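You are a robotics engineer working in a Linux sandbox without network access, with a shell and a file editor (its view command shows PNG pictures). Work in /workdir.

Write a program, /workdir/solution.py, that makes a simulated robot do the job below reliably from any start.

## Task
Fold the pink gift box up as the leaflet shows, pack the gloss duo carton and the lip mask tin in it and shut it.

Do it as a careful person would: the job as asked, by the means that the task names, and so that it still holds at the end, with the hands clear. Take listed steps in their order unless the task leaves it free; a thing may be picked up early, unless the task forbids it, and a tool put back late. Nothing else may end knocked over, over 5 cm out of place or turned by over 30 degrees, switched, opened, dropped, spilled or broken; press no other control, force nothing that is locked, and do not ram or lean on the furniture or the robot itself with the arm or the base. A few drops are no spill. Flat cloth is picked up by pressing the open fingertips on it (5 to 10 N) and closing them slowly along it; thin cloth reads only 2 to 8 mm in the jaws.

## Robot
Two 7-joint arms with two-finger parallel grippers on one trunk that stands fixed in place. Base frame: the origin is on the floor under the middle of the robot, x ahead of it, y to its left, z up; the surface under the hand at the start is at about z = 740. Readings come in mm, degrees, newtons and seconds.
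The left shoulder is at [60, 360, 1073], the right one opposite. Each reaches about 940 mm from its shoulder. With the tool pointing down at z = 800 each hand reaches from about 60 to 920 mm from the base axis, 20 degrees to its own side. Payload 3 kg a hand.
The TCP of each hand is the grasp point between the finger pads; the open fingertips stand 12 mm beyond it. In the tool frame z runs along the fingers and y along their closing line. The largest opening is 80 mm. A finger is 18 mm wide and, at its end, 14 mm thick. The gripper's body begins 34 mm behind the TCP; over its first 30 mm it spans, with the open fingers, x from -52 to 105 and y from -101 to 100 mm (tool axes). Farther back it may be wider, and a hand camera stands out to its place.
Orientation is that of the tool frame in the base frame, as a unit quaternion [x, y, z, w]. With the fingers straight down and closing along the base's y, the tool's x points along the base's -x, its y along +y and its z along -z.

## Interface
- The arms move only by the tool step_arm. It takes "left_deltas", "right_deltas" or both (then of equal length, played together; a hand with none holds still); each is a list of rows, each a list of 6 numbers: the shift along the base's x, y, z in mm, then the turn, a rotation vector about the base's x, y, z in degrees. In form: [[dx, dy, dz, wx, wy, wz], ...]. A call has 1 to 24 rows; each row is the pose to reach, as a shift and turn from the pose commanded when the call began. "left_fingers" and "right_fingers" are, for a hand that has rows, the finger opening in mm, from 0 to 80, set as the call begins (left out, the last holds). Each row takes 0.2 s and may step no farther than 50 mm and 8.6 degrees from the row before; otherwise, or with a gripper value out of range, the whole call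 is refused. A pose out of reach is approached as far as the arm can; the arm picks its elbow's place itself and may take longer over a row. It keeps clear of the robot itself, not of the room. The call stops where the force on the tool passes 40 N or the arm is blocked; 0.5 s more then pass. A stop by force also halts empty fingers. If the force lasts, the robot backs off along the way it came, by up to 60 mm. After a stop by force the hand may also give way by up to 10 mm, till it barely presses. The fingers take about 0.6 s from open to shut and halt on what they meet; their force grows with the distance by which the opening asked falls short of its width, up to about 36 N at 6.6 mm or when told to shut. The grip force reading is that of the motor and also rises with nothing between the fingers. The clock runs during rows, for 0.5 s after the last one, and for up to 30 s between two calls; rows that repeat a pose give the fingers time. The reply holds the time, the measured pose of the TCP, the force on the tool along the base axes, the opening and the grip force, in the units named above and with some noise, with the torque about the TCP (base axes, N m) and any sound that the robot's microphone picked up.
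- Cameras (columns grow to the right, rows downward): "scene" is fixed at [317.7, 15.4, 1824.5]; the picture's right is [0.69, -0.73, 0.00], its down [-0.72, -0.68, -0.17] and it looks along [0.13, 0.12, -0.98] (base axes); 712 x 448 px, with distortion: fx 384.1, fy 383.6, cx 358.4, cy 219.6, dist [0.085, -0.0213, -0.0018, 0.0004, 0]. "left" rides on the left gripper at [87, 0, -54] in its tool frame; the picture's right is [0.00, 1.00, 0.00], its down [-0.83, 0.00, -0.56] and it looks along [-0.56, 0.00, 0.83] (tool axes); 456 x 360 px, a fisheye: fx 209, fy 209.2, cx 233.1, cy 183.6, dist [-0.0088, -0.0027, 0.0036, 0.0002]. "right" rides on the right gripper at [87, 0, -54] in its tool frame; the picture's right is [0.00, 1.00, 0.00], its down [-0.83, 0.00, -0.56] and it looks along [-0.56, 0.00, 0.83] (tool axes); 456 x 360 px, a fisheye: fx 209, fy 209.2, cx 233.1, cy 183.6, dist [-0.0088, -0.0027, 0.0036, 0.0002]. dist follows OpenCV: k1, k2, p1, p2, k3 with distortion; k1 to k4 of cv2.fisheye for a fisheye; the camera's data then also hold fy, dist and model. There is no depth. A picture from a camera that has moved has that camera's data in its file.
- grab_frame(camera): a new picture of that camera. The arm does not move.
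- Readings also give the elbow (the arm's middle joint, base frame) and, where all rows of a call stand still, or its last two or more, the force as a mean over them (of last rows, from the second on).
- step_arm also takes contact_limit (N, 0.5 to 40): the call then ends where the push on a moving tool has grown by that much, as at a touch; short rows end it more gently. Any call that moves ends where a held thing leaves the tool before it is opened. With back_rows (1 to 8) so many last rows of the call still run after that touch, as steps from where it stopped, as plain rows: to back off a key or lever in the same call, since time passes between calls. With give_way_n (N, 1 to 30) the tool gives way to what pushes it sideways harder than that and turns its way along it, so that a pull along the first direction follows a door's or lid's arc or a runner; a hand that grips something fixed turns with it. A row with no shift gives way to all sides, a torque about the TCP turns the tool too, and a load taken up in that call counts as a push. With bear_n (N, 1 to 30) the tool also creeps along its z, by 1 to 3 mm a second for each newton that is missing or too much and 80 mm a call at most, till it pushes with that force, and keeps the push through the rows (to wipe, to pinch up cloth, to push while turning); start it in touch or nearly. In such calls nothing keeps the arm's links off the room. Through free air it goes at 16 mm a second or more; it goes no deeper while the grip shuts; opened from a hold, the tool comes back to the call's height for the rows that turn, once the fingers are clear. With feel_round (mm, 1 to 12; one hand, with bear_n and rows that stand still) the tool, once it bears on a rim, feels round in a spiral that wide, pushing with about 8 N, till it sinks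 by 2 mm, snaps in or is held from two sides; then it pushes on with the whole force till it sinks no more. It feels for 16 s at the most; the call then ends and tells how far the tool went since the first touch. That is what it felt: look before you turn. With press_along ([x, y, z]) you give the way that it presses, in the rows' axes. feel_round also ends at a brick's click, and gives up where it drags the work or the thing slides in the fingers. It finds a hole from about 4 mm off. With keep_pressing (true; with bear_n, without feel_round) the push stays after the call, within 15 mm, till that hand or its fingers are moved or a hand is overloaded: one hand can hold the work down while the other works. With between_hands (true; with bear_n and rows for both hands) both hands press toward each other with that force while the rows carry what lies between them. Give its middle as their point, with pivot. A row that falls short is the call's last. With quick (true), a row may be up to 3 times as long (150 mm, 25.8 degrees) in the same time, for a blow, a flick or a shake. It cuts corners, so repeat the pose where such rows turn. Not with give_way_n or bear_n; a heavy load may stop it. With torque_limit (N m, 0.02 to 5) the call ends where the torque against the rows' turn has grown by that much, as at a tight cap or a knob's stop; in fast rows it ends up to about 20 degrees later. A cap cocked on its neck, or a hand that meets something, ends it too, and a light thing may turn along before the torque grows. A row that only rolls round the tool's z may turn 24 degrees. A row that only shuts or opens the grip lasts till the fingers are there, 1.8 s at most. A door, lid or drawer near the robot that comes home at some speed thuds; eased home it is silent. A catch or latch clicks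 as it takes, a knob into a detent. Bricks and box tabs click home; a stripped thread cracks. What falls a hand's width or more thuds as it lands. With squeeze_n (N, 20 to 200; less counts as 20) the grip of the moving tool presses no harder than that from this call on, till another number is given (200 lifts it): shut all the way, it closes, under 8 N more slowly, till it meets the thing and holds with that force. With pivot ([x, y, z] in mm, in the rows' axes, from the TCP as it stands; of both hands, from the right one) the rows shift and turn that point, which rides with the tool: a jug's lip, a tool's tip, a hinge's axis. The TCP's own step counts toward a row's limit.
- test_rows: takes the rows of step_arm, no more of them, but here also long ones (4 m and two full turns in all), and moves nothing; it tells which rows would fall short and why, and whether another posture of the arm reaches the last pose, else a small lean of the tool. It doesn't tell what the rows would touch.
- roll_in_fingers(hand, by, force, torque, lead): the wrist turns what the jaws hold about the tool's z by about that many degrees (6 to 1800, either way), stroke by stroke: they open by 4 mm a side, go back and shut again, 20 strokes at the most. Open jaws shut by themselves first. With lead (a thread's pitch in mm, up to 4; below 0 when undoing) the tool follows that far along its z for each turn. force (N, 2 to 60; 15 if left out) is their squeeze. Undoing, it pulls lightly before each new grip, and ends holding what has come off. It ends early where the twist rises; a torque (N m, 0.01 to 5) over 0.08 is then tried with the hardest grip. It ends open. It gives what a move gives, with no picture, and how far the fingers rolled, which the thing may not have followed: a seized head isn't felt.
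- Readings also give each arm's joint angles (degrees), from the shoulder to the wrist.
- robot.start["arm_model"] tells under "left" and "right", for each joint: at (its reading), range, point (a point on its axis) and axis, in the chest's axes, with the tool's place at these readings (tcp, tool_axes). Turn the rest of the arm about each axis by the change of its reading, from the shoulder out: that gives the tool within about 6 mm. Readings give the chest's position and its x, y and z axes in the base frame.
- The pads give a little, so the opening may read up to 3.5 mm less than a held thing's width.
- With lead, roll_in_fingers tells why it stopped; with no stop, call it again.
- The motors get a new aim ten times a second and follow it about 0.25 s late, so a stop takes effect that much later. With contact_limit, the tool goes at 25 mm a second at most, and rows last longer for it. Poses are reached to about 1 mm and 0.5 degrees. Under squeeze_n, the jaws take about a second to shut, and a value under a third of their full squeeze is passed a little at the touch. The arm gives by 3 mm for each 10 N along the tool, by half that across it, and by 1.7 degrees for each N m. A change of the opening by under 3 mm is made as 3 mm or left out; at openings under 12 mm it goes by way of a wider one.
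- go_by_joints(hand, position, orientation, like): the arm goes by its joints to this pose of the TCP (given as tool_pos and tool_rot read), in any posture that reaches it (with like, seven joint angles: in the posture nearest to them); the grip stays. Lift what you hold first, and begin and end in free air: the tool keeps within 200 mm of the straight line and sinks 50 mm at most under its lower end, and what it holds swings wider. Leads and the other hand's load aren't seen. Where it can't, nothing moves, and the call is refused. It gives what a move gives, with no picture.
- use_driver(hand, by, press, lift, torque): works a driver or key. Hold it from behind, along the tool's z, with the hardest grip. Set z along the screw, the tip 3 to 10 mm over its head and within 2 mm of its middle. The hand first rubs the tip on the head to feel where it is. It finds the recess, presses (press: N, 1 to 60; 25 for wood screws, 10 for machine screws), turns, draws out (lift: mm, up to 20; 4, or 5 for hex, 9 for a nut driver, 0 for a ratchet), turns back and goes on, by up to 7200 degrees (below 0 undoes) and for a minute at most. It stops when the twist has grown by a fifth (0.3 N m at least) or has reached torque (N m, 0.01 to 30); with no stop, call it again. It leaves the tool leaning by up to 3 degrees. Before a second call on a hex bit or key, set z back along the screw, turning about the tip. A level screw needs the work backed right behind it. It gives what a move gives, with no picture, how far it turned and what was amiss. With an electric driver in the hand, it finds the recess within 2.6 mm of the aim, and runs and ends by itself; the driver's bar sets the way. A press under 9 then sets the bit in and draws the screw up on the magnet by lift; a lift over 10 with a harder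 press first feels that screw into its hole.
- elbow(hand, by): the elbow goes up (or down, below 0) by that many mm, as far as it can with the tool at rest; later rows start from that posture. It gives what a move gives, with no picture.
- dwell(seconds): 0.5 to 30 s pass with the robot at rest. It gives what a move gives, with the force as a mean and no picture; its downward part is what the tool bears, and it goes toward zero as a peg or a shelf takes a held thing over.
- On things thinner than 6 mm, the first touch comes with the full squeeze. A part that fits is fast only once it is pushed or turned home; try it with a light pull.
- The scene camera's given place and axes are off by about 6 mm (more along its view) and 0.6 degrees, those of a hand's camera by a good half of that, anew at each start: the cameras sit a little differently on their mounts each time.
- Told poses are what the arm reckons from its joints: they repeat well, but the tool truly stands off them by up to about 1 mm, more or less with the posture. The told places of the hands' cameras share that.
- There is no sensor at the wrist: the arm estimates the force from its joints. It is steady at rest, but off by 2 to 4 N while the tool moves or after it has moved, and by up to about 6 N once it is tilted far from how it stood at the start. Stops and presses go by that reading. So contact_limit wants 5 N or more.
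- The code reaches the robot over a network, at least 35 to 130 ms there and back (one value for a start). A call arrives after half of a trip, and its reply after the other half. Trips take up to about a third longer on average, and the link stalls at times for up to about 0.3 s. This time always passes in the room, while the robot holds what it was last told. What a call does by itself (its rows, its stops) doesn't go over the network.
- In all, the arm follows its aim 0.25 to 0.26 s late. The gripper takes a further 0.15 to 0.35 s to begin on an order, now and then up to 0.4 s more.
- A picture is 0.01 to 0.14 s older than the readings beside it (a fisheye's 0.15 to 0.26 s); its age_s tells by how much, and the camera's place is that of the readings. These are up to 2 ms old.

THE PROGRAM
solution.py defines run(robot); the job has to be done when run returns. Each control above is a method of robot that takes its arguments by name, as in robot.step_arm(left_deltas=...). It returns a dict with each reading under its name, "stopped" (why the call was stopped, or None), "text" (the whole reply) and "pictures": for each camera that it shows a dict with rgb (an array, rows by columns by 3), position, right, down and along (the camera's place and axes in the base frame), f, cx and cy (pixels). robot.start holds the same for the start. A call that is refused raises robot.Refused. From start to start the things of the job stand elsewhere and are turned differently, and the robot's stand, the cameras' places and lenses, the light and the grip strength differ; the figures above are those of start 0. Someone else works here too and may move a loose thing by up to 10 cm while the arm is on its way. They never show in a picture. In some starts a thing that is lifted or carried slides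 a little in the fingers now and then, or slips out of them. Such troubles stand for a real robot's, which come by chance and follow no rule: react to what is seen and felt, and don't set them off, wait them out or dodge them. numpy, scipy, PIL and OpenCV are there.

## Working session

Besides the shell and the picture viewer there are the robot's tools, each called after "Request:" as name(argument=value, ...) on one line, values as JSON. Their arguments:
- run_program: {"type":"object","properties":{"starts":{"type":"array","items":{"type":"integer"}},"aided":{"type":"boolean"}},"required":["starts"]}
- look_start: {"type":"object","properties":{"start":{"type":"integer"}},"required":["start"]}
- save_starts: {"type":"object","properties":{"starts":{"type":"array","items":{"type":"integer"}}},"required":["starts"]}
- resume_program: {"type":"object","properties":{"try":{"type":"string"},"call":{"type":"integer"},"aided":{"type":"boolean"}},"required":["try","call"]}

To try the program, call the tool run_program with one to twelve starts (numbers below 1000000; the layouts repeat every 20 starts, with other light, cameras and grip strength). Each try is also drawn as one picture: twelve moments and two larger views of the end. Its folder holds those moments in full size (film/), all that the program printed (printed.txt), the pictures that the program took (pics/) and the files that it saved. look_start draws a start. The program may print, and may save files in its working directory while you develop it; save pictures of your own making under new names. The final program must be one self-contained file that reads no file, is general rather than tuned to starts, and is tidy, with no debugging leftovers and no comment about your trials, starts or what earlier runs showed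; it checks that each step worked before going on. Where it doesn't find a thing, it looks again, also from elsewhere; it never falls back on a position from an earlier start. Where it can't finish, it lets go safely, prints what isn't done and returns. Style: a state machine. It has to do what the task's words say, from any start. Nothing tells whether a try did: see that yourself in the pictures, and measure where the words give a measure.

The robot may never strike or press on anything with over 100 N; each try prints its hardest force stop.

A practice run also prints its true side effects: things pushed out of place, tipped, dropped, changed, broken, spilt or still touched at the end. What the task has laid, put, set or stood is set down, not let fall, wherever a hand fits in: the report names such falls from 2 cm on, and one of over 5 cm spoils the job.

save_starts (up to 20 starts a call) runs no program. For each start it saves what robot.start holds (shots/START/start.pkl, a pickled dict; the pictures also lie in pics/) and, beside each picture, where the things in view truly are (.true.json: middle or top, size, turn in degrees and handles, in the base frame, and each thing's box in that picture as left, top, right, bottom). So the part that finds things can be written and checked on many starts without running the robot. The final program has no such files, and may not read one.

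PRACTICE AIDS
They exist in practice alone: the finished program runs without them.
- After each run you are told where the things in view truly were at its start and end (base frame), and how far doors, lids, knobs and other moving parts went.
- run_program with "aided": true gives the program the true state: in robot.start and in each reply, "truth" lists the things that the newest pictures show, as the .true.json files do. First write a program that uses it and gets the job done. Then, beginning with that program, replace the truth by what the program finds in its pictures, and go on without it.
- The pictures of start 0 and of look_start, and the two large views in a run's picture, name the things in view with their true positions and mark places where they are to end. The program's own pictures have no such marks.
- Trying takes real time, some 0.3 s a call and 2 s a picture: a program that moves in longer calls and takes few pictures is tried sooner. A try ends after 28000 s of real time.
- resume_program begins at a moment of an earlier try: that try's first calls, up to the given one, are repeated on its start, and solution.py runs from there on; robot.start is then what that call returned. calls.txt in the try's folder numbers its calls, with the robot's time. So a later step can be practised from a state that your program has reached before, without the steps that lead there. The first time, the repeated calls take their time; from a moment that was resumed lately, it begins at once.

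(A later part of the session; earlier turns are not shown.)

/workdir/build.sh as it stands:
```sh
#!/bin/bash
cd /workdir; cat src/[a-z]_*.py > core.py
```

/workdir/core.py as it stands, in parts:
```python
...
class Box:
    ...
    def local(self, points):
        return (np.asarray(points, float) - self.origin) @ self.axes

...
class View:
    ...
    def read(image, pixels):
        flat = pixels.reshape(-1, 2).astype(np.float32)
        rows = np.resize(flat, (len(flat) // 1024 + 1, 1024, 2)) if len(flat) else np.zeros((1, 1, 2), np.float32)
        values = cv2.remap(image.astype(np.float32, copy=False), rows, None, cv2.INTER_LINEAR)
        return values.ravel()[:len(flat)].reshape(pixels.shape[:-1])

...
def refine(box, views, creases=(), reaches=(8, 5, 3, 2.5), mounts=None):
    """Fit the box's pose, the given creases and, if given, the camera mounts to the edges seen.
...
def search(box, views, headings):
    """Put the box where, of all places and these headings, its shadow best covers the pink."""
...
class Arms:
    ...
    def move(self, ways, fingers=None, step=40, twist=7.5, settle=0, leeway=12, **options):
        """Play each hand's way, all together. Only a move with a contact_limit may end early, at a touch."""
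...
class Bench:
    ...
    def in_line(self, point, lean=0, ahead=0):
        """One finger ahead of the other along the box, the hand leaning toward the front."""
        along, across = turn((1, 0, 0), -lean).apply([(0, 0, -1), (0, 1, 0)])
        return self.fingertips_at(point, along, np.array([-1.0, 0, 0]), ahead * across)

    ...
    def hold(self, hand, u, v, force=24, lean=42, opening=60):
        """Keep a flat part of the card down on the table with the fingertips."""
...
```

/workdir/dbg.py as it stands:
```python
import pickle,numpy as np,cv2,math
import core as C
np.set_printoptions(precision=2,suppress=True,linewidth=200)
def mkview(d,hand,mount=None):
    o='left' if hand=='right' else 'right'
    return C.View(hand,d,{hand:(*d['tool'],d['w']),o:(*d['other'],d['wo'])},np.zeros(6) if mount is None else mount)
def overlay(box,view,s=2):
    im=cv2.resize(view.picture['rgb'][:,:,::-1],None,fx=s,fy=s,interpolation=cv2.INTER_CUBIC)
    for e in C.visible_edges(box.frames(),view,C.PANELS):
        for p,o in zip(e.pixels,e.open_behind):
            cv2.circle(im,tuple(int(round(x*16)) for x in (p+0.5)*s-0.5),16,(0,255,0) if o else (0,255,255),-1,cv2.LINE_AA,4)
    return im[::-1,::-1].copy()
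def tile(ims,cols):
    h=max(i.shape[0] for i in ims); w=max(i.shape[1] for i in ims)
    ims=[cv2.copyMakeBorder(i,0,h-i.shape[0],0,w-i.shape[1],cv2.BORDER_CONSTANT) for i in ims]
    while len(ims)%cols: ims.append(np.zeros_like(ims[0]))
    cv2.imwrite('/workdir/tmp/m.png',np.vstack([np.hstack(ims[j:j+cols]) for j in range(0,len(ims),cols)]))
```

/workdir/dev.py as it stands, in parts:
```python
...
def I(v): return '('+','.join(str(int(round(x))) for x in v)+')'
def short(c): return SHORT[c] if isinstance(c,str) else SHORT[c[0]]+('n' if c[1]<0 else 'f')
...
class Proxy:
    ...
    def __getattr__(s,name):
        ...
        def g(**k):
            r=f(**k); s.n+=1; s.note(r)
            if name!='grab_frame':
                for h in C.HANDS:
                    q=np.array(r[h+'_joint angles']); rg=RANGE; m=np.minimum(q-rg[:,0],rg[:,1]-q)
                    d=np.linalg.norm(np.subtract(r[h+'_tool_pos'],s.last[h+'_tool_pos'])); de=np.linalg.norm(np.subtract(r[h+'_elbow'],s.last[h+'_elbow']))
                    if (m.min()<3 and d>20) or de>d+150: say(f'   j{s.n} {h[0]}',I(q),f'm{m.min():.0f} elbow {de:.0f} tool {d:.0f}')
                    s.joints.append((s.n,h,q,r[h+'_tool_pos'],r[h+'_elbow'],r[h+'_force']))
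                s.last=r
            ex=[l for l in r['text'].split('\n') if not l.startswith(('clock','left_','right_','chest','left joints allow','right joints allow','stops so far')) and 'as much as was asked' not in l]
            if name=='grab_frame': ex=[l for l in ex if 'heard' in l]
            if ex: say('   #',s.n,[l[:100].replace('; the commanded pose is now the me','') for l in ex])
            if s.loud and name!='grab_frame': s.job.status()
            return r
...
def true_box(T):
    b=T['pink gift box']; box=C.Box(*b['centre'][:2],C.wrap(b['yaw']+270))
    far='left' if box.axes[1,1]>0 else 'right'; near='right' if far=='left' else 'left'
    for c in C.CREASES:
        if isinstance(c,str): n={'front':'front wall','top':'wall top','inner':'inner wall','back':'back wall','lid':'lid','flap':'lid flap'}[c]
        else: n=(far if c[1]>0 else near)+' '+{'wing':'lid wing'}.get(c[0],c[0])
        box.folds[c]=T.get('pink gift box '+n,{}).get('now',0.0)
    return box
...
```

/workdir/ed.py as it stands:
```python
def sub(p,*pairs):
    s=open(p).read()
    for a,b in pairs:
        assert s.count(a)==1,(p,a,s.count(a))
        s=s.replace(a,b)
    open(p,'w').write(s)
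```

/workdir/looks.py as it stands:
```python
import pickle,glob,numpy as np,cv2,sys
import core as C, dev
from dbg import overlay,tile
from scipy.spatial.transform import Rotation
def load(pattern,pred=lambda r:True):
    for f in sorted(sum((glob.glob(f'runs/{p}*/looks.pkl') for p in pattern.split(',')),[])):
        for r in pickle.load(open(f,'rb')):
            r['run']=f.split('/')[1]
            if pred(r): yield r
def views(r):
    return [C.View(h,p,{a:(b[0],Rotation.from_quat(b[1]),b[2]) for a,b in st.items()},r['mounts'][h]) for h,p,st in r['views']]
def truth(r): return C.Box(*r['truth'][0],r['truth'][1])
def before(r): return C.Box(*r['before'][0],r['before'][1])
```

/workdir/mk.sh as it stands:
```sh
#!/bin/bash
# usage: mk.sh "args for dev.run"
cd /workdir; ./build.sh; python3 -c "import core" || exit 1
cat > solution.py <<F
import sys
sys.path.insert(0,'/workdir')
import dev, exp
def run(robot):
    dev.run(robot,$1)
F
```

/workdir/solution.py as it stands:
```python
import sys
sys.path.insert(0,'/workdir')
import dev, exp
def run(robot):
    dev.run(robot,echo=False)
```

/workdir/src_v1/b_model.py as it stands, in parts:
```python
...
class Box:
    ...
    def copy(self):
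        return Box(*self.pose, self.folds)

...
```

```bash
cd /workdir && echo == 33; sed -n '/lock_front/,$p' runs/082_start33/log.txt | cut -c1-170 | head -50; echo == 34; cat runs/082_start34/log.txt | cut -c1-170; echo == 37; cat runs/082_start37/log.txt | cut -c1-170 | head -30; echo == 35;  sed -n '1,/fold_sides/p' runs/082_start35/log.txt | cut -c1-170; echo == 31; sed -n '/ pack/,/bend_lid/p' runs/082_start31/log.txt | cut -c1-170
```

```text
== 33
[196] t=338 lock_front (445,30,90)
   # 213 ['heard: click, click']
  217 err[-0.3  0.5  0.3] moved 1 F=88/89 T=68/81 I=97/98 sn=89/89 sf=89/89 3s
[217] t=380 move_box (445,29,90)
[227] t=401 start_wings (435,170,90)
  238 err[ 0.5 -0.1  0.3] moved 5 wn=17/16 wf=20/23
[238] t=420 fold_wings (431,170,91)
  262 err[0.6 0.2 0.1] moved 2 wn=92/92 wf=95/95
[262] t=465 fold_flap (430,170,92)
  278 err[-1.5 -1.1  0.2] moved 8 P=35/32
  284 err[ 0.3  0.5 -0.2] moved 2 P=54/54
[284] t=507 move_box (431,179,92)
[294] t=525 start_back (491,170,90)
  309 err[-0.   0.2 -0.3] moved 3 B=27/27 P=52/54
[309] t=562 pack (492,170,91)
  346 err[0.7 0.2 0. ] moved 119  2s
!! 346 pack: the box is away from its station [1036]
     346 F (24,304,152) (-2,1,0) w80 g0 L (31,-294,152) (0,0,1) w80 g0
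[346] t=624 recover (496,51,90)
[350] t=630 move_box (496,52,90)
  352 err[ 0.8 -2.2  0.3] moved 3  1s
   # 353 ['stopped in row 5 (left hand): the force on the tool passed its limit at 44 N (the readings are from ']
!! 353 move_box: the arm stopped in row 5 (left hand): the force on the tool passed its limit at 44 N (the readings are from af [861, 855, 625]
     353 F (2,78,59) (-1,2,4) w40 g0 L (28,-412,152) (0,0,0) w80 g0
[353] t=637 recover (496,49,90)
[357] t=643 move_box (496,49,90)
  359 err[ 0.5 -1.7  0. ] moved 3  1s
   # 360 ['stopped in row 5 (left hand): the force on the tool passed its limit at 44 N (the readings are from ']
!! 360 move_box: the arm stopped in row 5 (left hand): the force on the tool passed its limit at 44 N (the readings are from af [861, 855, 625]
     360 F (2,78,60) (-1,2,5) w40 g1 L (31,-412,152) (0,1,0) w80 g0
[360] t=650 recover (496,46,90)
[364] t=656 move_box (497,47,90)
  366 err[ 0.8 -1.4 -0.1] moved 2  1s
   # 367 ['stopped in row 5 (left hand): the force on the tool passed its limit at 52 N (the readings are from ']
!! 367 move_box: the arm stopped in row 5 (left hand): the force on the tool passed its limit at 52 N (the readings are from af [861, 855, 625]
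     367 F (3,79,60) (-1,1,6) w40 g0 L (31,-412,152) (0,-1,-1) w80 g0
[367] t=663 recover (497,45,90)
[371] t=669 move_box (497,45,90)
  373 err[ 0.8 -1.3 -0.1] moved 2  1s
   # 374 ['stopped in row 5 (left hand): the force on the tool passed its limit at 43 N (the readings are from ']
!! 374 move_box: the arm stopped in row 5 (left hand): the force on the tool passed its limit at 43 N (the readings are from af [861, 855, 625]
     374 F (3,78,60) (0,0,4) w40 g0 L (30,-413,152) (-2,0,1) w80 g0
[374] t=676 recover (497,44,90)
[378] t=682 move_box (498,44,90)
  380 err[ 0.4 -0.9 -0.3] moved 2  1s
   # 381 ['stopped in row 5 (left hand): the force on the tool passed its limit at 44 N (the readings are from ']
!! 381 move_box: the arm stopped in row 5 (left hand): the force on the tool passed its limit at 44 N (the readings are from af [861, 855, 625]
     381 F (2,78,60) (0,3,5) w40 g1 L (30,-412,152) (0,0,2) w80 g0
[381] t=689 recover (497,42,90)
[385] t=695 move_box (498,42,89)
== 34
[0] t=0 survey (0,0,90)
[15] t=16 clear_goods (618,92,120)
[36] t=55 move_box (618,92,120)
[45] t=72 start_sides (554,26,90)
  56 err[-0.6 -1.8 -0.1] moved 12 sn=16/18 sf=18/21
[56] t=88 fold_sides (560,28,91)
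  79 err[ 0.1 -1.1 -0.3] moved 1 sn=84/84 sf=82/82
[79] t=132 fold_back_ears (561,28,91)
  102 err[-0.8 -1.6 -0.1] moved 1 sn=84/84 ben=85/85 sf=79/79 bef=84/84
[102] t=179 fold_front_ears (561,28,91)
  127 err[-0.4 -1.2 -0.3] moved 1 sn=85/84 fen=90/86 sf=77/77 fef=88/85
[127] t=228 start_roll (563,28,91)
  143 err[-0.6 -1.8 -0.3] moved 2 F=-2/0 T=1/-1 I=3/-1
  160 err[-0.7 -1.4 -0.3] moved 2 F=-2/0 T=0/-0 I=3/-0
  176 err[-1.1 -1.4 -0.1] moved 2 F=-2/1 T=0/-1 I=3/-1
  192 err[-1.2 -1.9 -0. ] moved 3 F=-3/1 T=1/-1 I=3/-1
  208 err[-0.2 -1.3  0.1] moved 3 F=-1/0 T=-0/-0 I=3/-1
     208 F (30,189,152) (-1,-4,-2) w80 g0 L (29,-252,152) (2,-1,-2) w80 g0
== 37
[0] t=0 survey (0,0,90)
[15] t=16 clear_goods (470,122,70)
[36] t=56 move_box (470,123,70)
  45 err[ 0.9 -0.4 -0.1] moved 28  2s
  53 err[ 0.3 -1.2 -0.4] moved 9 
  61 err[ 0.2 -1.2  0.2] moved 5 
[61] t=92 start_sides (412,31,89)
  72 err[ 0.6 -0.5 -0.5] moved 8 sn=16/17 sf=18/21
[72] t=109 fold_sides (414,32,91)
  95 err[ 0.9 -0.7 -0.4] moved 2 sn=85/85 fen=0/-10 ben=0/-11 sf=82/82
[95] t=154 fold_back_ears (414,31,91)
!! 101 fold_back_ears: the box is not to be made out [1134, 766, 724, 68, 718]
     101 F (-1,107,9) (2,0,24) w60 g0 L (32,-254,152) (1,1,-1) w80 g0
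[101] t=161 recover (414,32,91)
  105 err[ 1.  -0.9 -0.4] moved 1 sn=85/85 fen=0/-10 ben=-11/-11 sf=82/82 bef=-1/-2 3s
[105] t=165 fold_back_ears (414,33,91)
!! 111 fold_back_ears: the box is not to be made out [1134, 766, 724, 68, 718]
     111 F (-1,108,9) (-5,-2,23) w60 g1 L (31,-255,152) (0,0,0) w80 g0
[111] t=174 recover (414,33,91)
  115 err[ 1.2 -1.2 -0.5] moved 2 sn=85/85 fen=0/-10 ben=-11/-11 sf=83/82 bef=-1/-2 3s
[115] t=178 fold_back_ears (414,35,91)
!! 121 fold_back_ears: the box is not to be made out [1134, 766, 724, 68, 718]
     121 F (-1,107,9) (-4,-1,25) w60 g0 L (31,-257,151) (2,0,-2) w80 g0
[121] t=187 recover (414,36,91)
  125 err[ 1.2 -0.7 -0.5] moved 2 sn=85/85 fen=0/-10 ben=-11/-11 sf=82/82 bef=-1/-2
[125] t=191 fold_back_ears (414,37,91)
!! 132 fold_back_ears: the box is not to be made out [1134, 766, 724, 68, 718]
     132 F (-1,106,9) (-3,-1,25) w60 g1 L (31,-256,152) (1,1,-1) w80 g0
[132] t=200 recover (414,37,90)
  136 err[ 1.4 -1.3 -0.5] moved 2 sn=85/85 fen=0/-10 ben=-11/-11 sf=82/82 bef=-1/-2
== 35
[0] t=0 survey (0,0,90)
[15] t=15 clear_goods (426,130,100)
[36] t=54 move_box (426,130,100)
   # 42 ['stopped in row 6 (left hand): the force on the tool passed its limit at 40 N (the readings are from ']
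!! 42 move_box: the arm stopped in row 6 (left hand): the force on the tool passed its limit at 40 N (the readings are from af [784, 634, 625]
     42 F (-5,-55,6) (1,2,0) w10 g0 L (-58,-273,9) (2,0,0) w0 g23
[42] t=65 recover (426,130,100)
  46 err[-0.2  0.3  0.1] moved 88  2s
[46] t=69 start_sides (427,42,90)
  57 err[ 0.1  0.  -0.1] moved 11 sn=15/17 sf=19/21
[57] t=87 fold_sides (434,44,91)
== 31
[309] t=572 pack (527,167,90)
   # 310 ['head pan, tilt: [9.2, 50.8]']
   # 312 ['head pan, tilt: [9.2, 50.8]']
   # 314 ['head pan, tilt: [9.2, 50.8]']
   # 315 ['head pan, tilt: [9.2, 50.8]']
!! 315 pack: the fingers do not pass round the gloss duo carton [974]
     315 F (3,299,19) (-2,0,2) w80 g0 L (30,-412,152) (1,-1,3) w80 g0
[315] t=583 recover (527,167,90)
   # 316 ['head pan, tilt: [9.2, 50.8]']
   # 317 ['head pan, tilt: [9.2, 50.8]']
[319] t=589 pack (527,167,90)
   # 320 ['head pan, tilt: [9.2, 50.8]']
   # 322 ['head pan, tilt: [9.2, 50.8]']
   # 324 ['head pan, tilt: [9.2, 50.8]']
   # 325 ['head pan, tilt: [9.2, 50.8]']
   # 326 ['head pan, tilt: [9.2, 50.8]']
   # 327 ['head pan, tilt: [9.2, 50.8]']
   # 328 ['head pan, tilt: [9.2, 50.8]']
   # 330 ['head pan, tilt: [9.2, 50.8]']
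   # 331 ['head pan, tilt: [9.2, 50.8]']
   # 332 ['head pan, tilt: [9.2, 50.8]']
   # 333 ['head pan, tilt: [9.2, 50.8]']
   # 334 ['head pan, tilt: [9.2, 50.8]']
   # 335 ['head pan, tilt: [9.2, 50.8]']
   # 336 ['head pan, tilt: [9.2, 50.8]']
   # 338 ['head pan, tilt: [9.2, 50.8]']
   # 341 ['head pan, tilt: [9.2, 50.8]']
   # 343 ['head pan, tilt: [9.2, 50.8]']
   # 345 ['head pan, tilt: [9.2, 50.8]']
   # 346 ['head pan, tilt: [9.2, 50.8]']
   # 347 ['head pan, tilt: [9.2, 50.8]']
   # 348 ['head pan, tilt: [9.2, 50.8]']
   # 349 ['head pan, tilt: [9.2, 50.8]']
   # 350 ['head pan, tilt: [9.2, 50.8]']
   # 352 ['head pan, tilt: [9.2, 50.8]']
   # 353 ['head pan, tilt: [9.2, 50.8]']
   # 354 ['head pan, tilt: [9.2, 50.8]']
   # 355 ['head pan, tilt: [9.2, 50.8]']
   # 356 ['head pan, tilt: [9.2, 50.8]']
   # 357 ['head pan, tilt: [9.2, 50.8]']
   # 358 ['head pan, tilt: [9.2, 50.8]']
   # 360 ['head pan, tilt: [9.2, 50.8]']
[362] t=660 bend_lid (527,167,90)
```

```bash
cd /workdir && sed -n '310,347p' runs/082_start33/calls.txt | cut -c1-220; ls runs/082_start33/pics | grep -E '^3[1-4]'; cat > tmp/t9.py <<'E'
import sys; sys.path.insert(0,'/workdir')
from looks import *
ims=[]
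for r in load('082_start33',lambda r:310<r['n']<347):
    print(r['n'],r['state'],{k:(v and (np.round(v['centre']),v.get('yaw'),v.get('tilt'))) for k,v in r['goods'].items()})
    for h,p,st in r['views']: ims.append(p['rgb'][::-1,::-1,::-1].copy())
tile(ims,3)
E
python3 tmp/t9.py
```

```text
310 566.8 s step_arm
311 566.9 s grab_frame
312 568.5 s step_arm
313 568.6 s grab_frame
314 569.8 s step_arm
315 572.6 s step_arm
316 575.6 s step_arm
317 576.8 s step_arm
318 580.6 s step_arm
319 580.6 s grab_frame
320 581.9 s step_arm
321 583.8 s step_arm
322 585.5 s step_arm
323 587.2 s step_arm
324 589.4 s step_arm
325 590.5 s step_arm
326 594.3 s step_arm
327 594.4 s grab_frame
328 598.0 s step_arm
329 598.0 s grab_frame
330 599.3 s step_arm
331 602.0 s step_arm
332 605.0 s step_arm
333 606.2 s step_arm
334 607.2 s step_arm
335 608.1 s step_arm
336 609.9 s step_arm
337 610.9 s step_arm
338 612.9 s step_arm
339 614.0 s step_arm
340 617.8 s step_arm
341 617.9 s grab_frame
342 620.1 s step_arm
343 620.2 s grab_frame
344 624.2 s step_arm
345 624.3 s grab_frame
346 624.3 s grab_frame
347 628.2 s step_arm
317_left.json
317_left.png
318_right.json
318_right.png
324_left.json
324_left.png
325_right.json
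325_right.png
327_left.json
327_left.png
335_left.json
335_left.png
336_right.json
336_right.png
338_left.json
338_left.png
311 pack {'gloss duo carton': (array([451., 404., 749.]), 0.0, 0), 'lip mask tin': (array([ 451., -346.,  749.]), -103.0, 0)}
313 pack {'gloss duo carton': (array([451., 404., 749.]), 0.0, 0), 'lip mask tin': (array([ 451., -346.,  749.]), -103.0, 0)}
319 pack {'gloss duo carton': (array([515., 373., 749.]), -89.0, 0), 'lip mask tin': (array([ 451., -346.,  749.]), -103.0, 0)}
327 pack {'gloss duo carton': (array([518., 209., 749.]), -89.0, 0), 'lip mask tin': (array([ 451., -346.,  749.]), -103.0, 0)}
329 pack {'gloss duo carton': (array([518., 209., 749.]), -89.0, 0), 'lip mask tin': (array([ 451., -346.,  749.]), -103.0, 0)}
341 pack {'gloss duo carton': (array([519., 168., 778.]), -89.0, 31), 'lip mask tin': (array([ 451., -346.,  749.]), -103.0, 0)}
343 pack {'gloss duo carton': (array([519., 168., 778.]), -89.0, 31), 'lip mask tin': (array([ 451., -346.,  749.]), -103.0, 0)}
346 pack {'gloss duo carton': (array([519., 168., 778.]), -89.0, 31), 'lip mask tin': (array([ 451., -346.,  749.]), -103.0, 0)}
```

View /workdir/tmp/m.png

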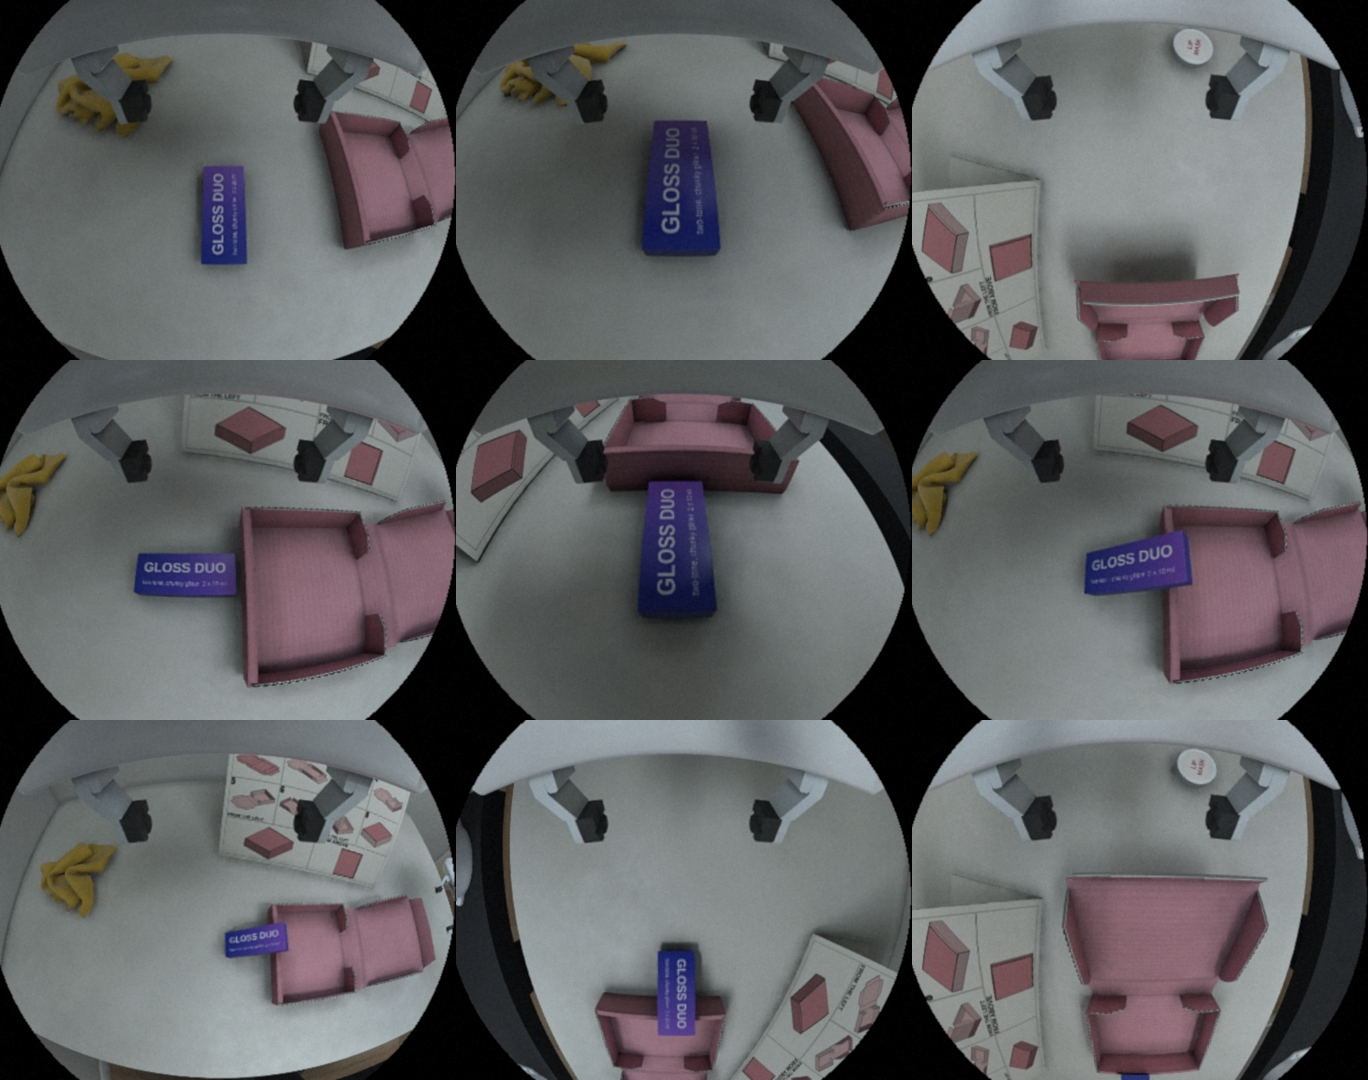

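```bash
cd /workdir && python3 - <<'E'
import pickle,numpy as np,json,sys
sys.path.insert(0,'.')
J=pickle.load(open('runs/082_start33/joints.pkl','rb'))
for j in J:
    if j[1]=='left' and 311<j[0]<341: print(j[0],np.round(j[3]),np.round(j[5]))
from looks import *
for r in load('082_start33',lambda r:r['n'] in(313,319)):
    print(r['n'],r['goods']['gloss duo carton'],r['views'][0][2])
E
ls runs/082_start33/film runs/082_start33
```

```text
312 [450. 406. 827.] [-0.  0.  0.]
314 [450. 405. 801.] [0. 0. 1.]
315 [450. 405. 757.] [0. 1. 1.]
316 [450. 406. 757.] [0. 1. 1.]
317 [450. 406. 771.] [ 1.  1. -0.]
318 [517. 333. 770.] [0. 1. 0.]
320 [516. 333. 818.] [-0.  1. -1.]
321 [519. 168. 818.] [0. 0. 0.]
322 [519. 167. 779.] [0. 0. 4.]
323 [519. 168. 767.] [0. 0. 1.]
324 [519. 168. 767.] [-0.  0.  0.]
325 [519. 167. 857.] [0. 1. 0.]
326 [536. 167. 913.] [0. 1. 0.]
328 [518. 210. 827.] [ 0.  0. -0.]
330 [519. 207. 803.] [-0.  0.  0.]
331 [519. 207. 757.] [0. 1. 1.]
332 [519. 207. 757.] [0. 1. 1.]
333 [519. 208. 771.] [ 0.  0. -1.]
334 [518. 208. 817.] [ 0.  1. -1.]
335 [519. 168. 819.] [ 0.  1. -0.]
336 [521. 167. 785.] [-2.  3. 15.]
337 [519. 168. 785.] [-0.  0.  1.]
338 [519. 167. 785.] [ 0.  0. -0.]
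339 [519. 167. 875.] [-0.  2. -1.]
340 [537. 167. 913.] [ 0.  1. -1.]
313 {'name': 'gloss duo carton', 'centre': [451.0, 404.0, 749.0], 'size': [115.0, 48.0, 19.0], 'yaw': 0.0, 'tilt': 0, 'foot_top_z': [740.0, 759.0]} {'left': (array([449.53, 406.29, 826.6 ]), array([-0.,  1., -0.,  0.]), 80.1), 'right': (array([ 523.46, -253.29,  900.5 ]), array([ 0.65,  0.65,  0.27, -0.27]), 79.9)}
319 {'name': 'gloss duo carton', 'centre': [515.0, 373.0, 749.0], 'size': [115.0, 48.0, 19.0], 'yaw': -89.0, 'tilt': 0, 'foot_top_z': [740.0, 759.0]} {'left': (array([516.83, 333.19, 770.5 ]), array([ 0.7 ,  0.71,  0.  , -0.  ]), 45.9), 'right': (array([ 523.36, -253.09,  900.5 ]), array([ 0.65,  0.65,  0.27, -0.27]), 79.9)}
runs/082_start33:
calls.txt
film
film.png
joints.pkl
log.txt
looks.pkl
pics
printed.txt
solution.py
states.pkl

runs/082_start33/film:
00_0s.png
01_31s.png
02_72s.png
03_102s.png
04_132s.png
05_165s.png
06_238s.png
07_298s.png
08_375s.png
09_470s.png
10_652s.png
11_728s.png
```

```bash
cd /workdir && cat > tmp/t9.py <<'E'
import sys; sys.path.insert(0,'/workdir')
from looks import *
ims=[]
for r in load('082_start37',lambda r:r['n'] in(101,111)):
    vs=views(r); b=before(r); t=truth(r); ims.append(overlay(b,vs[0],1.5))
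    s=C.refine(b,vs); print(r['n'],s,b.pose-t.pose,[(dev.short(c),round(b.folds[c]),round(t.folds[c])) for c in C.CREASES if abs(b.folds[c]-t.folds[c])>1.5])
    b=before(r); s=C.refine(b,vs,C.SIDES+C.FRONT_EARS+C.BACK_EARS); print(s,b.pose-t.pose,[(dev.short(c),round(b.folds[c]),round(t.folds[c])) for c in C.CREASES if abs(b.folds[c]-t.folds[c])>1.5])
tile(ims,2)
E
python3 tmp/t9.py; grep -h -A1 "fold_sides" runs/08[2]*/log.txt runs/079*/log.txt | grep -v fold_sides | grep -v '^--' | cut -c1-120
```

```text
101 0.0 [ 1.09  0.46 -0.41] [('fen', 0, -10), ('ben', 0, -11), ('bef', 0, -2)]
0.0 [ 1.09  0.46 -0.41] [('fen', 0, -10), ('ben', 0, -11), ('bef', 0, -2)]
111 0.0 [ 1.03 -0.87 -0.44] [('fen', 0, -10)]
0.0 [ 1.03 -0.87 -0.44] [('fen', 0, -10)]
  96 err[-0.2 -1.   0.4] moved 1 sn=84/84 sf=83/83
  88 err[0.3 1.  0.5] moved 1 sn=84/83 sf=83/83
   # 65 ['head pan, tilt: [9.2, 50.8]']
  91 err[ 0.7  0.1 -0.3] moved 4 sn=83/83 sf=83/82
  98 err[-0.3  0.2  0.4] moved 1 sn=84/83 sf=82/82
  79 err[ 0.1 -1.1 -0.3] moved 1 sn=84/84 sf=82/82
  80 err[ 0.4  0.3 -0.1] moved 1 sn=84/84 sf=83/82
  91 err[-0.2 -0.8 -0.4] moved 2 sn=84/83 sf=83/83
  95 err[ 0.9 -0.7 -0.4] moved 2 sn=85/85 fen=0/-10 ben=0/-11 sf=82/82
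  88 err[ 0.4 -0.8 -0.2] moved 1 sn=84/84 sf=82/82
  90 err[ 0.1 -0.7 -0.1] moved 1 sn=83/83 sf=83/82
  88 err[-0.2 -0.9 -0.1] moved 1 sn=84/83 sf=83/82
  100 err[ 0.3 -0.7 -0.3] moved 1 sn=84/83 sf=83/83
  84 err[-0.3  1.7  0.4] moved 2 sn=83/83 sf=82/83
  88 err[ 0.5  0.5 -0.1] moved 0 sn=84/84 sf=82/82
  89 err[1.7 0.4 0. ] moved 1 sn=84/84 sf=82/82
```

View /workdir/tmp/m.png

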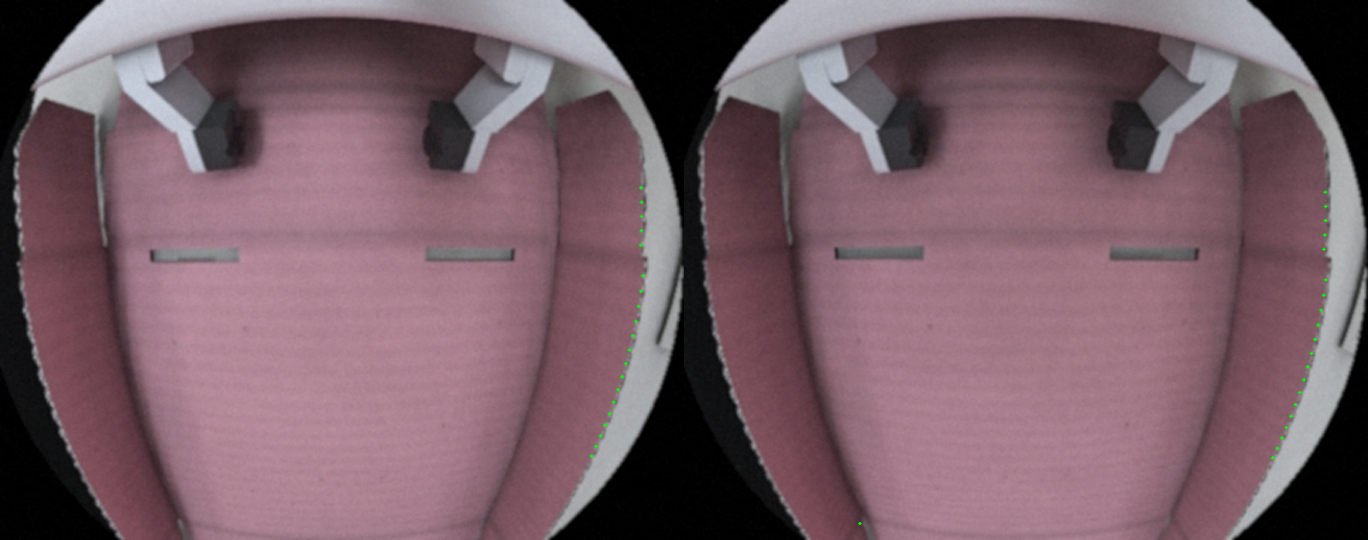

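```bash
cd /workdir && python3 - <<'E'
from ed import sub
sub('dev.py',("'stops so far'))","'stops so far','head pan'))"))
E
cat > exp.py <<'E'
import dev, numpy as np
from core import *
class X(dev.Dev):
    def inspect(self): raise SystemExit
E
./mk.sh "resume=('082_start34',127),loud=('start_roll',),watch={'start_roll':('front','top','inner')},cls=exp.X"; python3 - <<'E'
import pickle,numpy as np,glob,sys,re
sys.path.insert(0,'/workdir')
import core as C, dev
for f in sorted(glob.glob('/workdir/runs/08[2]*/')+glob.glob('/workdir/runs/079*/')):
    L=open(f+'log.txt').read(); m=re.search(r'\[(\d+)\] t=\d+ start_roll \((.*)\)',L)
    if not m: continue
    n=int(m.group(1)); S=pickle.load(open(f+'states.pkl','rb')); d=pickle.loads(S[n])[0]; box=d['box']; h=d['front']
    J=[j for j in pickle.load(open(f+'joints.pkl','rb')) if j[1]==h and n<j[0]<n+17]
    J=[j for j in J if j[3][2]<775]
    print(f[-12:-1],m.group(2),' '.join(dev.I(box.local(j[3])[1:])+dev.I((np.array(j[5])@box.axes)[1:]) for j in J[:5]), re.search(r'start_roll.*\n(.*)',L).group(1)[5:60])
E
```

```text
079_start20 528,36,90 (166,23)(1,-1) (163,15)(0,4) (157,15)(7,4) (155,15)(10,0)  err[ 0.2 -1.1  0. ] moved 2 F=2/0 T=15/17 I=3/3
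079_start22 503,37,90 (167,22)(2,0) (164,15)(2,4) (157,14)(11,6) (156,15)(13,0)  err[-0.  -1.2  0.2] moved 2 F=2/-0 T=14/16 I=3/3
079_start25 505,34,91 (167,22)(-1,2) (164,15)(1,8) (157,15)(7,7) (155,15)(10,3)  err[-0.  -0.9 -0.5] moved 2 F=1/1 T=18/17 I=3/5
079_start27 529,-28,268 (166,22)(1,1) (164,15)(4,7) (158,15)(14,6) (155,15)(10,5)  err[0.2 0.9 0.2] moved 3 F=1/0 T=16/15 I=3/5
079_start29 534,35,91 (166,22)(1,-1) (164,15)(2,3) (157,15)(10,4) (155,15)(12,-1)  err[0.3 0.6 0.2] moved 2 F=-0/0 T=18/16 I=3/4
079_start30 514,35,90 (167,22)(0,1) (165,15)(0,4) (157,15)(4,6) (156,15)(6,0)  err[0.9 0.6 0.1] moved 2 F=3/1 T=14/16 I=3/3
082_start22 497,34,91 (167,22)(2,0) (164,15)(2,8) (158,15)(12,6) (156,15)(13,-2)  err[-0.2 -0.8 -0.4] moved 2 F=2/-0 T=14/16 I=3/4
082_start27 527,-32,268 (167,21)(1,1) (164,15)(3,9) (158,15)(12,8) (156,15)(12,2)  err[0.1 1.2 0.3] moved 3 F=1/1 T=17/15 I=3/6
082_start31 484,34,90 (167,22)(2,2) (164,15)(0,7) (157,15)(9,5) (156,15)(11,0) 138 ['head pan, tilt: [9.2, 50.8]']
082_start32 523,38,91 (167,22)(-1,-1) (165,15)(1,5) (157,15)(8,3) (155,15)(11,-1)  err[ 0.6 -0.1  0.1] moved 2 F=0/0 T=15/15 I=3/4
082_start33 444,33,90 (166,22)(0,0) (163,15)(3,4) (155,15)(11,6) (154,16)(10,0)  err[0.3 0.6 0.2] moved 1 F=2/1 T=17/16 I=3/5
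082_start34 563,28,91 (168,22)(0,2) (166,15)(-3,6) (158,15)(7,5) (156,15)(9,-2)  err[-0.6 -1.8 -0.3] moved 2 F=-2/0 T=1/-1 I=3/-1
082_start35 436,45,91 (166,22)(0,0) (163,15)(0,4) (156,15)(10,6) (154,15)(10,1)  err[ 0.4  0.5 -0.2] moved 2 F=1/1 T=16/16 I=3/4
082_start36 529,34,91 (167,22)(-1,0) (164,15)(3,7) (157,15)(8,5) (155,15)(9,-1)  err[ 0.4 -0.9 -0.4] moved 2 F=1/1 T=16/17 I=3/3
082_start38 471,34,90 (167,22)(0,0) (165,15)(1,4) (157,15)(10,5) (156,15)(11,-2)  err[ 0.2 -0.6 -0.1] moved 1 F=2/1 T=16/16 I=3/5
```

Request:
resume_program(try="082_start34", call=127, aided=true)

```text
start 34: the program ran to its end; ended at 252 s after 35 calls; force stops 0; side effects: gift box back is still touched; picture: runs/083_start34/film.png
truly, at the start (base frame, mm): pink gift box middle [618.0, 93.0, 741.0], turned -150.0 degrees; gloss duo carton middle [650.0, 458.0, 749.0], turned -35.0 degrees; pink gift box inside top [619.0, 92.0, 743.0], turned -150.0 degrees; lip mask tin middle [585.0, -233.0, 749.0], turned -124.0 degrees; pink gift box right lid wing middle [633.0, -137.0, 741.0], turned to 0.0 degrees (shut 90.0, open 0.0); pink gift box inner wall middle [539.0, 227.0, 741.0], turned to 0.0 degrees (shut 90.0, open 0.0); pink gift box wall top middle [552.0, 205.0, 741.0], turned to -0.0 degrees (shut 90.0, open 0.0); pink gift box right back ear middle [572.0, -54.0, 741.0], turned to 0.0 degrees (shut 90.0, open 0.0); pink gift box lid middle [721.0, -82.0, 741.0], turned to 0.0 degrees (shut 90.0, open 0.0); pink gift box lid flap middle [769.0, -164.0, 741.0], turned to 0.0 degrees (shut 90.0, open 0.0); pink gift box left front ear middle [663.0, 243.0, 741.0], turned to -0.0 degrees (shut 90.0, open 0.0); pink gift box front wall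 middle [565.0, 183.0, 741.0], turned to -0.0 degrees (shut 90.0, open 0.0); pink gift box back wall middle [671.0, 3.0, 741.0], turned to -0.0 degrees (shut 90.0, open 0.0); pink gift box right front ear middle [466.0, 128.0, 741.0], turned to -0.0 degrees (shut 90.0, open 0.0); pink gift box right side middle [520.0, 35.0, 741.0], turned to 0.0 degrees (shut 90.0, open 0.0); pink gift box left lid wing middle [812.0, -32.0, 741.0], turned to 0.0 degrees (shut 90.0, open 0.0)
truly, at the end (base frame, mm): pink gift box middle [565.0, 28.0, 742.0], turned -179.0 degrees; gloss duo carton middle [650.0, 458.0, 749.0], turned -35.0 degrees; pink gift box inside top [565.0, 26.0, 743.0], turned -179.0 degrees; pink gift box back wall middle [566.0, -76.0, 741.0], turned to 0.0 degrees (shut 90.0, open 0.0); pink gift box lid middle [567.0, -175.0, 742.0], turned to 0.4 degrees (shut 90.0, open 0.0); pink gift box right back ear middle [497.0, -53.0, 766.0], turned to 84.9 degrees (shut 90.0, open 0.0); pink gift box left back ear middle [637.0, -52.0, 769.0], turned to 84.5 degrees (shut 90.0, open 0.0); pink gift box inner wall middle [563.0, 183.0, 742.0], turned to -0.7 degrees (shut 90.0, open 0.0); pink gift box wall top middle [563.0, 158.0, 742.0], turned to -0.7 degrees (shut 90.0, open 0.0); pink gift box front wall middle [563.0, 132.0, 742.0], turned to 0.4 degrees (shut 90.0, open 0.0); pink gift box left lid wing middle [671.0, -177.0, 742.0], turned to 0.3 degrees (shut 90.0, open 0.0); pink gift box right front ear middle [498.0, 107.0, 767.0], turned to 86.1 degrees (shut 90.0, open 0.0); pink gift box right lid wing middle [463.0, -179.0, 742.0], turned to 0.3 degrees (shut 90.0, open 0.0); pink gift box left front ear middle [633.0, 109.0, 770.0], turned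 to 84.9 degrees (shut 90.0, open 0.0); pink gift box right side middle [471.0, 27.0, 764.0], turned to 83.9 degrees (shut 90.0, open 0.0); pink gift box left side middle [661.0, 29.0, 764.0], turned to 77.0 degrees (shut 90.0, open 0.0)
truly, parts that move: pink gift box right lid wing turns from 90 (shut) to 0 (open) degrees: 0 at the start, 0 to 0.3 on the way, 0.3 at the end; pink gift box inner wall turns from 90 (shut) to 0 (open) degrees: 0 at the start, -0.7 to 1.4 on the way, -0.7 at the end; pink gift box wall top turns from 90 (shut) to 0 (open) degrees: -0 at the start, -0.7 to 1 on the way, -0.7 at the end; pink gift box right back ear turns from 90 (shut) to 0 (open) degrees: 0 at the start, -22.8 to 147.2 on the way, 84.9 at the end; pink gift box lid turns from 90 (shut) to 0 (open) degrees: 0 at the start, -0.2 to 0.6 on the way, 0.4 at the end; pink gift box lid flap turns from 90 (shut) to 0 (open) degrees: 0 at the start, 0 to 0.3 on the way, 0.2 at the end; pink gift box left front ear turns from 90 (shut) to 0 (open) degrees: -0 at the start, -12.5 to 147.2 on the way, 84.9 at the end; pink gift box front wall turns from 90 (shut) to 0 (open) degrees: -0 at the start, -0.1 to 0.4 on the way, 0.4 at the end
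[127] t=228 start_roll (563,28,91)
     128 F (29,187,152) (-1,-4,1) w80 g0 L (0,-116,83) (2,-1,-2) w60 g0 F=0 T=1 I=-0 (0,1) t0
     132 L (0,-115,15) (1,-1,0) w60 g0 F=0 T=1 I=-0 (0,0) t0
     135 L (1,-115,9) (-1,-2,9) w59 g0 F=0 T=1 I=-0 (0,0) t0
     138 L (1,-115,9) (-4,-3,17) w59 g0 F=0 T=1 I=-0 (0,0) t0
     141 L (1,-115,9) (-5,-3,22) w59 g0 F=0 T=1 I=-0 (0,0) t0
     145 F (0,167,11) (-1,-3,0) w40 g0 F=0 T=1 I=-0 (0,1) t0
     148 F (0,164,3) (-3,0,3) w40 g0 F=0 T=1 I=-0 (0,1) t0
     151 F (0,157,3) (-1,8,6) w41 g3 F=-0 T=0 I=-0 (1,1) t0
     154 F (0,156,3) (-1,9,-3) w42 g4 F=-0 T=1 I=1 (1,1) t0
     157 F (0,133,46) (-1,-1,0) w40 g0 L (2,-116,8) (-2,-5,22) w59 g0 F=0 T=-1 I=-1 (2,0) t0
     160 F (0,174,84) (-1,-1,-2) w40 g0 F=0 T=-1 I=-1 (2,0) t0
```

```bash
cd /workdir && python3 - <<'E'
import pickle,numpy as np,glob,sys,re
sys.path.insert(0,'/workdir')
import core as C, dev
f='runs/082_start34/'
S=pickle.load(open(f+'states.pkl','rb')); J0=pickle.load(open(f+'joints.pkl','rb'))
for n in (127,143,160,176,192):
    d=pickle.loads(S[n])[0]; box=d['box']
    for h in (d['front'],d['rear']):
        J=[j for j in J0 if j[1]==h and n+5<j[0]<n+14]
        print(n,h[0],' '.join(str(np.round(box.local(j[3])[1:],1))+dev.I((np.array(j[5])@box.axes)) for j in J if j[3][2]<800))
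E
```

```text
127 l [168.5  21.8](-1,0,2) [165.7  14.9](-3,-3,6) [158.2  14.8](-1,7,5) [156.3  15.1](-2,9,-2) [137.   57.9](-1,-2,-2)
127 r [-124.1   17.5](-5,-1,22) [-124.    17.5](-5,-1,21) [-124.    17.5](-4,-1,21) [-124.    17.5](-4,-1,21) [-124.6   17.5](-4,-1,21) [-125.7   17.4](-3,-3,21) [-125.6   17.4](-1,-2,20)
143 l [167.7  22.2](-2,0,0) [165.4  14.9](-6,-2,5) [157.7  14.6](-3,10,5) [156.   15.1](-3,9,2) [135.4  57.6](-2,0,-1)
143 r [-123.4   17.5](-4,-2,21) [-123.4   17.4](-5,-2,24) [-123.4   17.4](-5,-1,24) [-123.4   17.4](-4,-2,23) [-123.4   17.4](-4,-2,23) [-124.2   17.6](-3,-3,23) [-125.4   17.4](-2,-4,23)
160 l [168.   21.7](-2,-2,2) [165.3  14.9](-4,1,4) [157.3  15. ](-1,12,3) [155.6  15.1](-1,11,-2) [134.3  57.6](-2,-1,-2)
160 r [-123.8   17.5](-5,-3,23) [-123.8   17.5](-5,-3,24) [-123.8   17.5](-4,-3,22) [-123.8   17.5](-4,-3,22) [-124.6   17.3](-3,-5,22) [-125.7   17.3](-3,-6,22) [-125.6   17.3](-2,-6,22)
176 l [169.   21.4](1,-2,-1) [165.8  14.9](-1,1,3) [157.6  15. ](-2,12,4) [155.  15.](-1,13,2) [133.7  57.4](-1,-2,-2)
176 r [-123.7   17.3](-5,-2,23) [-123.7   17.3](-4,-1,22) [-123.6   17.3](-4,-1,22) [-123.6   17.4](-4,-2,22) [-125.3   17.4](-3,-4,21) [-126.1   17.4](-2,-5,21) [-126.1   17.4](-2,-5,21)
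192 l [168.7  22.3](-1,-1,2) [166.3  15. ](-1,1,4) [157.1  14.9](-2,13,5) [154.6  14.9](-1,11,0) [133.2  57.3](0,-2,-1)
192 r [-124.4   17.5](-6,-2,23) [-124.3   17.5](-6,-2,24) [-124.3   17.5](-5,-2,22) [-124.4   17.5](-5,-2,22) [-126.1   17.4](-2,-5,22) [-126.9   17.3](-2,-6,22) [-126.9   17.3](-2,-5,22)
```

```bash
cd /workdir && cat > exp.py <<'E'
import dev, numpy as np
from core import *
class X(dev.Dev):
    def tell(self,tag):
        P=self.arms.robot; P.grab_frame(camera=self.front); t=dev.true_box(P.truth); r=P.last; h=self.front
        return f"{tag}:T{t.folds['top']:.1f} I{t.folds['inner']:.1f} F{t.folds['front']:.1f}{dev.I((np.array(r[h+'_force'])@self.box.axes)[1:])}"
    def start_roll(self):
        def pad(v, z, lean):
            return self.in_line((0, v, z), lean, ahead=20)
        arms, front, edge = self.arms, self.front, 178
        self.hold(self.rear, 0, -122)
        arms.move({front: [pad(edge + 10, 80, 5), pad(edge + 8, 8, 5)]}, {front: 40})
        for name,way in (('old',[(-6.3,3,1),(-7,5.5,2),(-7.7,8.3,3.3),(-8.6,12.4,5)]),
                         ('lean',[(-6,1,5),(-6,2.5,9),(-6.5,4,14),(-7,6,20),(-7.5,9,24),(-8.6,13,26)])):
            arms.move({front: [pad(edge + 5, -1, 5)]}, step=2, settle=1)
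            arms.move({front: [pad(edge - 5, -1, 5)]}, step=1.5, settle=1)
            o=[name,self.tell(0)]
            for dv,z,lean in way:
                arms.move({front: [pad(edge + dv, z, lean)]}, step=1.5, twist=2,settle=1); o.append(self.tell(z))
            print(*o)
            arms.move({front: [pad(edge + 8, z, 5)]}, step=5)
        raise SystemExit
E
./mk.sh "resume=('082_start34',127),cls=exp.X"
```

```text
(no output)
```

Request:
resume_program(try="082_start34", call=127, aided=true)

```text
start 34: the program ran to its end; ended at 264 s after 36 calls; force stops 0; side effects: gift box back is still touched; picture: runs/084_start34/film.png
truly, at the start (base frame, mm): pink gift box middle [618.0, 93.0, 741.0], turned -150.0 degrees; gloss duo carton middle [650.0, 458.0, 749.0], turned -35.0 degrees; pink gift box inside top [619.0, 92.0, 743.0], turned -150.0 degrees; lip mask tin middle [585.0, -233.0, 749.0], turned -124.0 degrees; pink gift box right lid wing middle [633.0, -137.0, 741.0], turned to 0.0 degrees (shut 90.0, open 0.0); pink gift box inner wall middle [539.0, 227.0, 741.0], turned to 0.0 degrees (shut 90.0, open 0.0); pink gift box wall top middle [552.0, 205.0, 741.0], turned to -0.0 degrees (shut 90.0, open 0.0); pink gift box right back ear middle [572.0, -54.0, 741.0], turned to 0.0 degrees (shut 90.0, open 0.0); pink gift box lid middle [721.0, -82.0, 741.0], turned to 0.0 degrees (shut 90.0, open 0.0); pink gift box lid flap middle [769.0, -164.0, 741.0], turned to 0.0 degrees (shut 90.0, open 0.0); pink gift box left front ear middle [663.0, 243.0, 741.0], turned to -0.0 degrees (shut 90.0, open 0.0); pink gift box front wall middle [565.0, 183.0, 741.0], turned to -0.0 degrees (shut 90.0, open 0.0); pink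 gift box back wall middle [671.0, 3.0, 741.0], turned to -0.0 degrees (shut 90.0, open 0.0); pink gift box right front ear middle [466.0, 128.0, 741.0], turned to -0.0 degrees (shut 90.0, open 0.0); pink gift box right side middle [520.0, 35.0, 741.0], turned to 0.0 degrees (shut 90.0, open 0.0); pink gift box left lid wing middle [812.0, -32.0, 741.0], turned to 0.0 degrees (shut 90.0, open 0.0)
truly, at the end (base frame, mm): pink gift box middle [564.0, 28.0, 741.0], turned -179.0 degrees; gloss duo carton middle [650.0, 458.0, 749.0], turned -35.0 degrees; pink gift box inside top [564.0, 27.0, 743.0], turned -179.0 degrees; lip mask tin middle [569.0, -346.0, 749.0], turned -124.0 degrees; pink gift box back wall middle [565.0, -76.0, 741.0], turned to -0.1 degrees (shut 90.0, open 0.0); pink gift box inner wall middle [562.0, 184.0, 744.0], turned to 1.2 degrees (shut 90.0, open 0.0); pink gift box wall top middle [562.0, 159.0, 742.0], turned to 1.3 degrees (shut 90.0, open 0.0); pink gift box front wall middle [563.0, 133.0, 742.0], turned to 0.7 degrees (shut 90.0, open 0.0); pink gift box lid middle [567.0, -175.0, 742.0], turned to 0.5 degrees (shut 90.0, open 0.0); pink gift box right back ear middle [496.0, -53.0, 766.0], turned to 84.9 degrees (shut 90.0, open 0.0); pink gift box left back ear middle [637.0, -51.0, 769.0], turned to 84.5 degrees (shut 90.0, open 0.0); pink gift box right front ear middle [497.0, 108.0, 767.0], turned to 86.2 degrees (shut 90.0, open 0.0); pink gift box left front ear middle [632.0, 110.0, 770.0], turned to 84.9 degrees (shut 90.0, open 0.0); pink gift box right lid wing middle [462.0, -179.0, 742.0], turned to 0.3 degrees (shut 90.0, open 0.0); pink gift box left lid wing middle [671.0, -177.0, 742.0], turned to 0.3 degrees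 (shut 90.0, open 0.0); pink gift box right side middle [470.0, 27.0, 764.0], turned to 83.9 degrees (shut 90.0, open 0.0)
truly, parts that move: pink gift box right lid wing turns from 90 (shut) to 0 (open) degrees: 0 at the start, 0 to 0.3 on the way, 0.3 at the end; pink gift box inner wall turns from 90 (shut) to 0 (open) degrees: 0 at the start, 0 to 2.9 on the way, 1.2 at the end; pink gift box wall top turns from 90 (shut) to 0 (open) degrees: -0 at the start, -0 to 3.3 on the way, 1.3 at the end; pink gift box right back ear turns from 90 (shut) to 0 (open) degrees: 0 at the start, 0 to 85 on the way, 84.9 at the end; pink gift box lid turns from 90 (shut) to 0 (open) degrees: 0 at the start, 0 to 0.5 on the way, 0.5 at the end; pink gift box lid flap turns from 90 (shut) to 0 (open) degrees: 0 at the start, 0 to 0.2 on the way, 0.2 at the end; pink gift box left front ear turns from 90 (shut) to 0 (open) degrees: -0 at the start, -0 to 84.9 on the way, 84.9 at the end; pink gift box front wall turns from 90 (shut) to 0 (open) degrees: -0 at the start, -0 to 3.6 on the way, 0.7 at the end
[127] t=228 start_roll (563,28,91)
old 0:T0.5 I-0.0 F-0.0(7,5) 3:T0.8 I1.5 F-0.0(11,0) 5.5:T0.8 I1.5 F1.4(8,-4) 8.3:T1.4 I1.5 F2.6(8,0) 12.4:T3.3 I2.9 F3.6(10,0)
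lean 0:T1.0 I1.1 F0.5(6,5) 1:T1.0 I1.1 F0.5(8,1) 2.5:T1.0 I1.1 F0.5(6,0) 4:T1.0 I1.1 F0.9(5,-2) 6:T1.0 I1.1 F1.3(6,-2) 9:T1.0 I1.1 F2.1(4,-1) 13:T1.7 I1.2 F3.5(7,-1)
```

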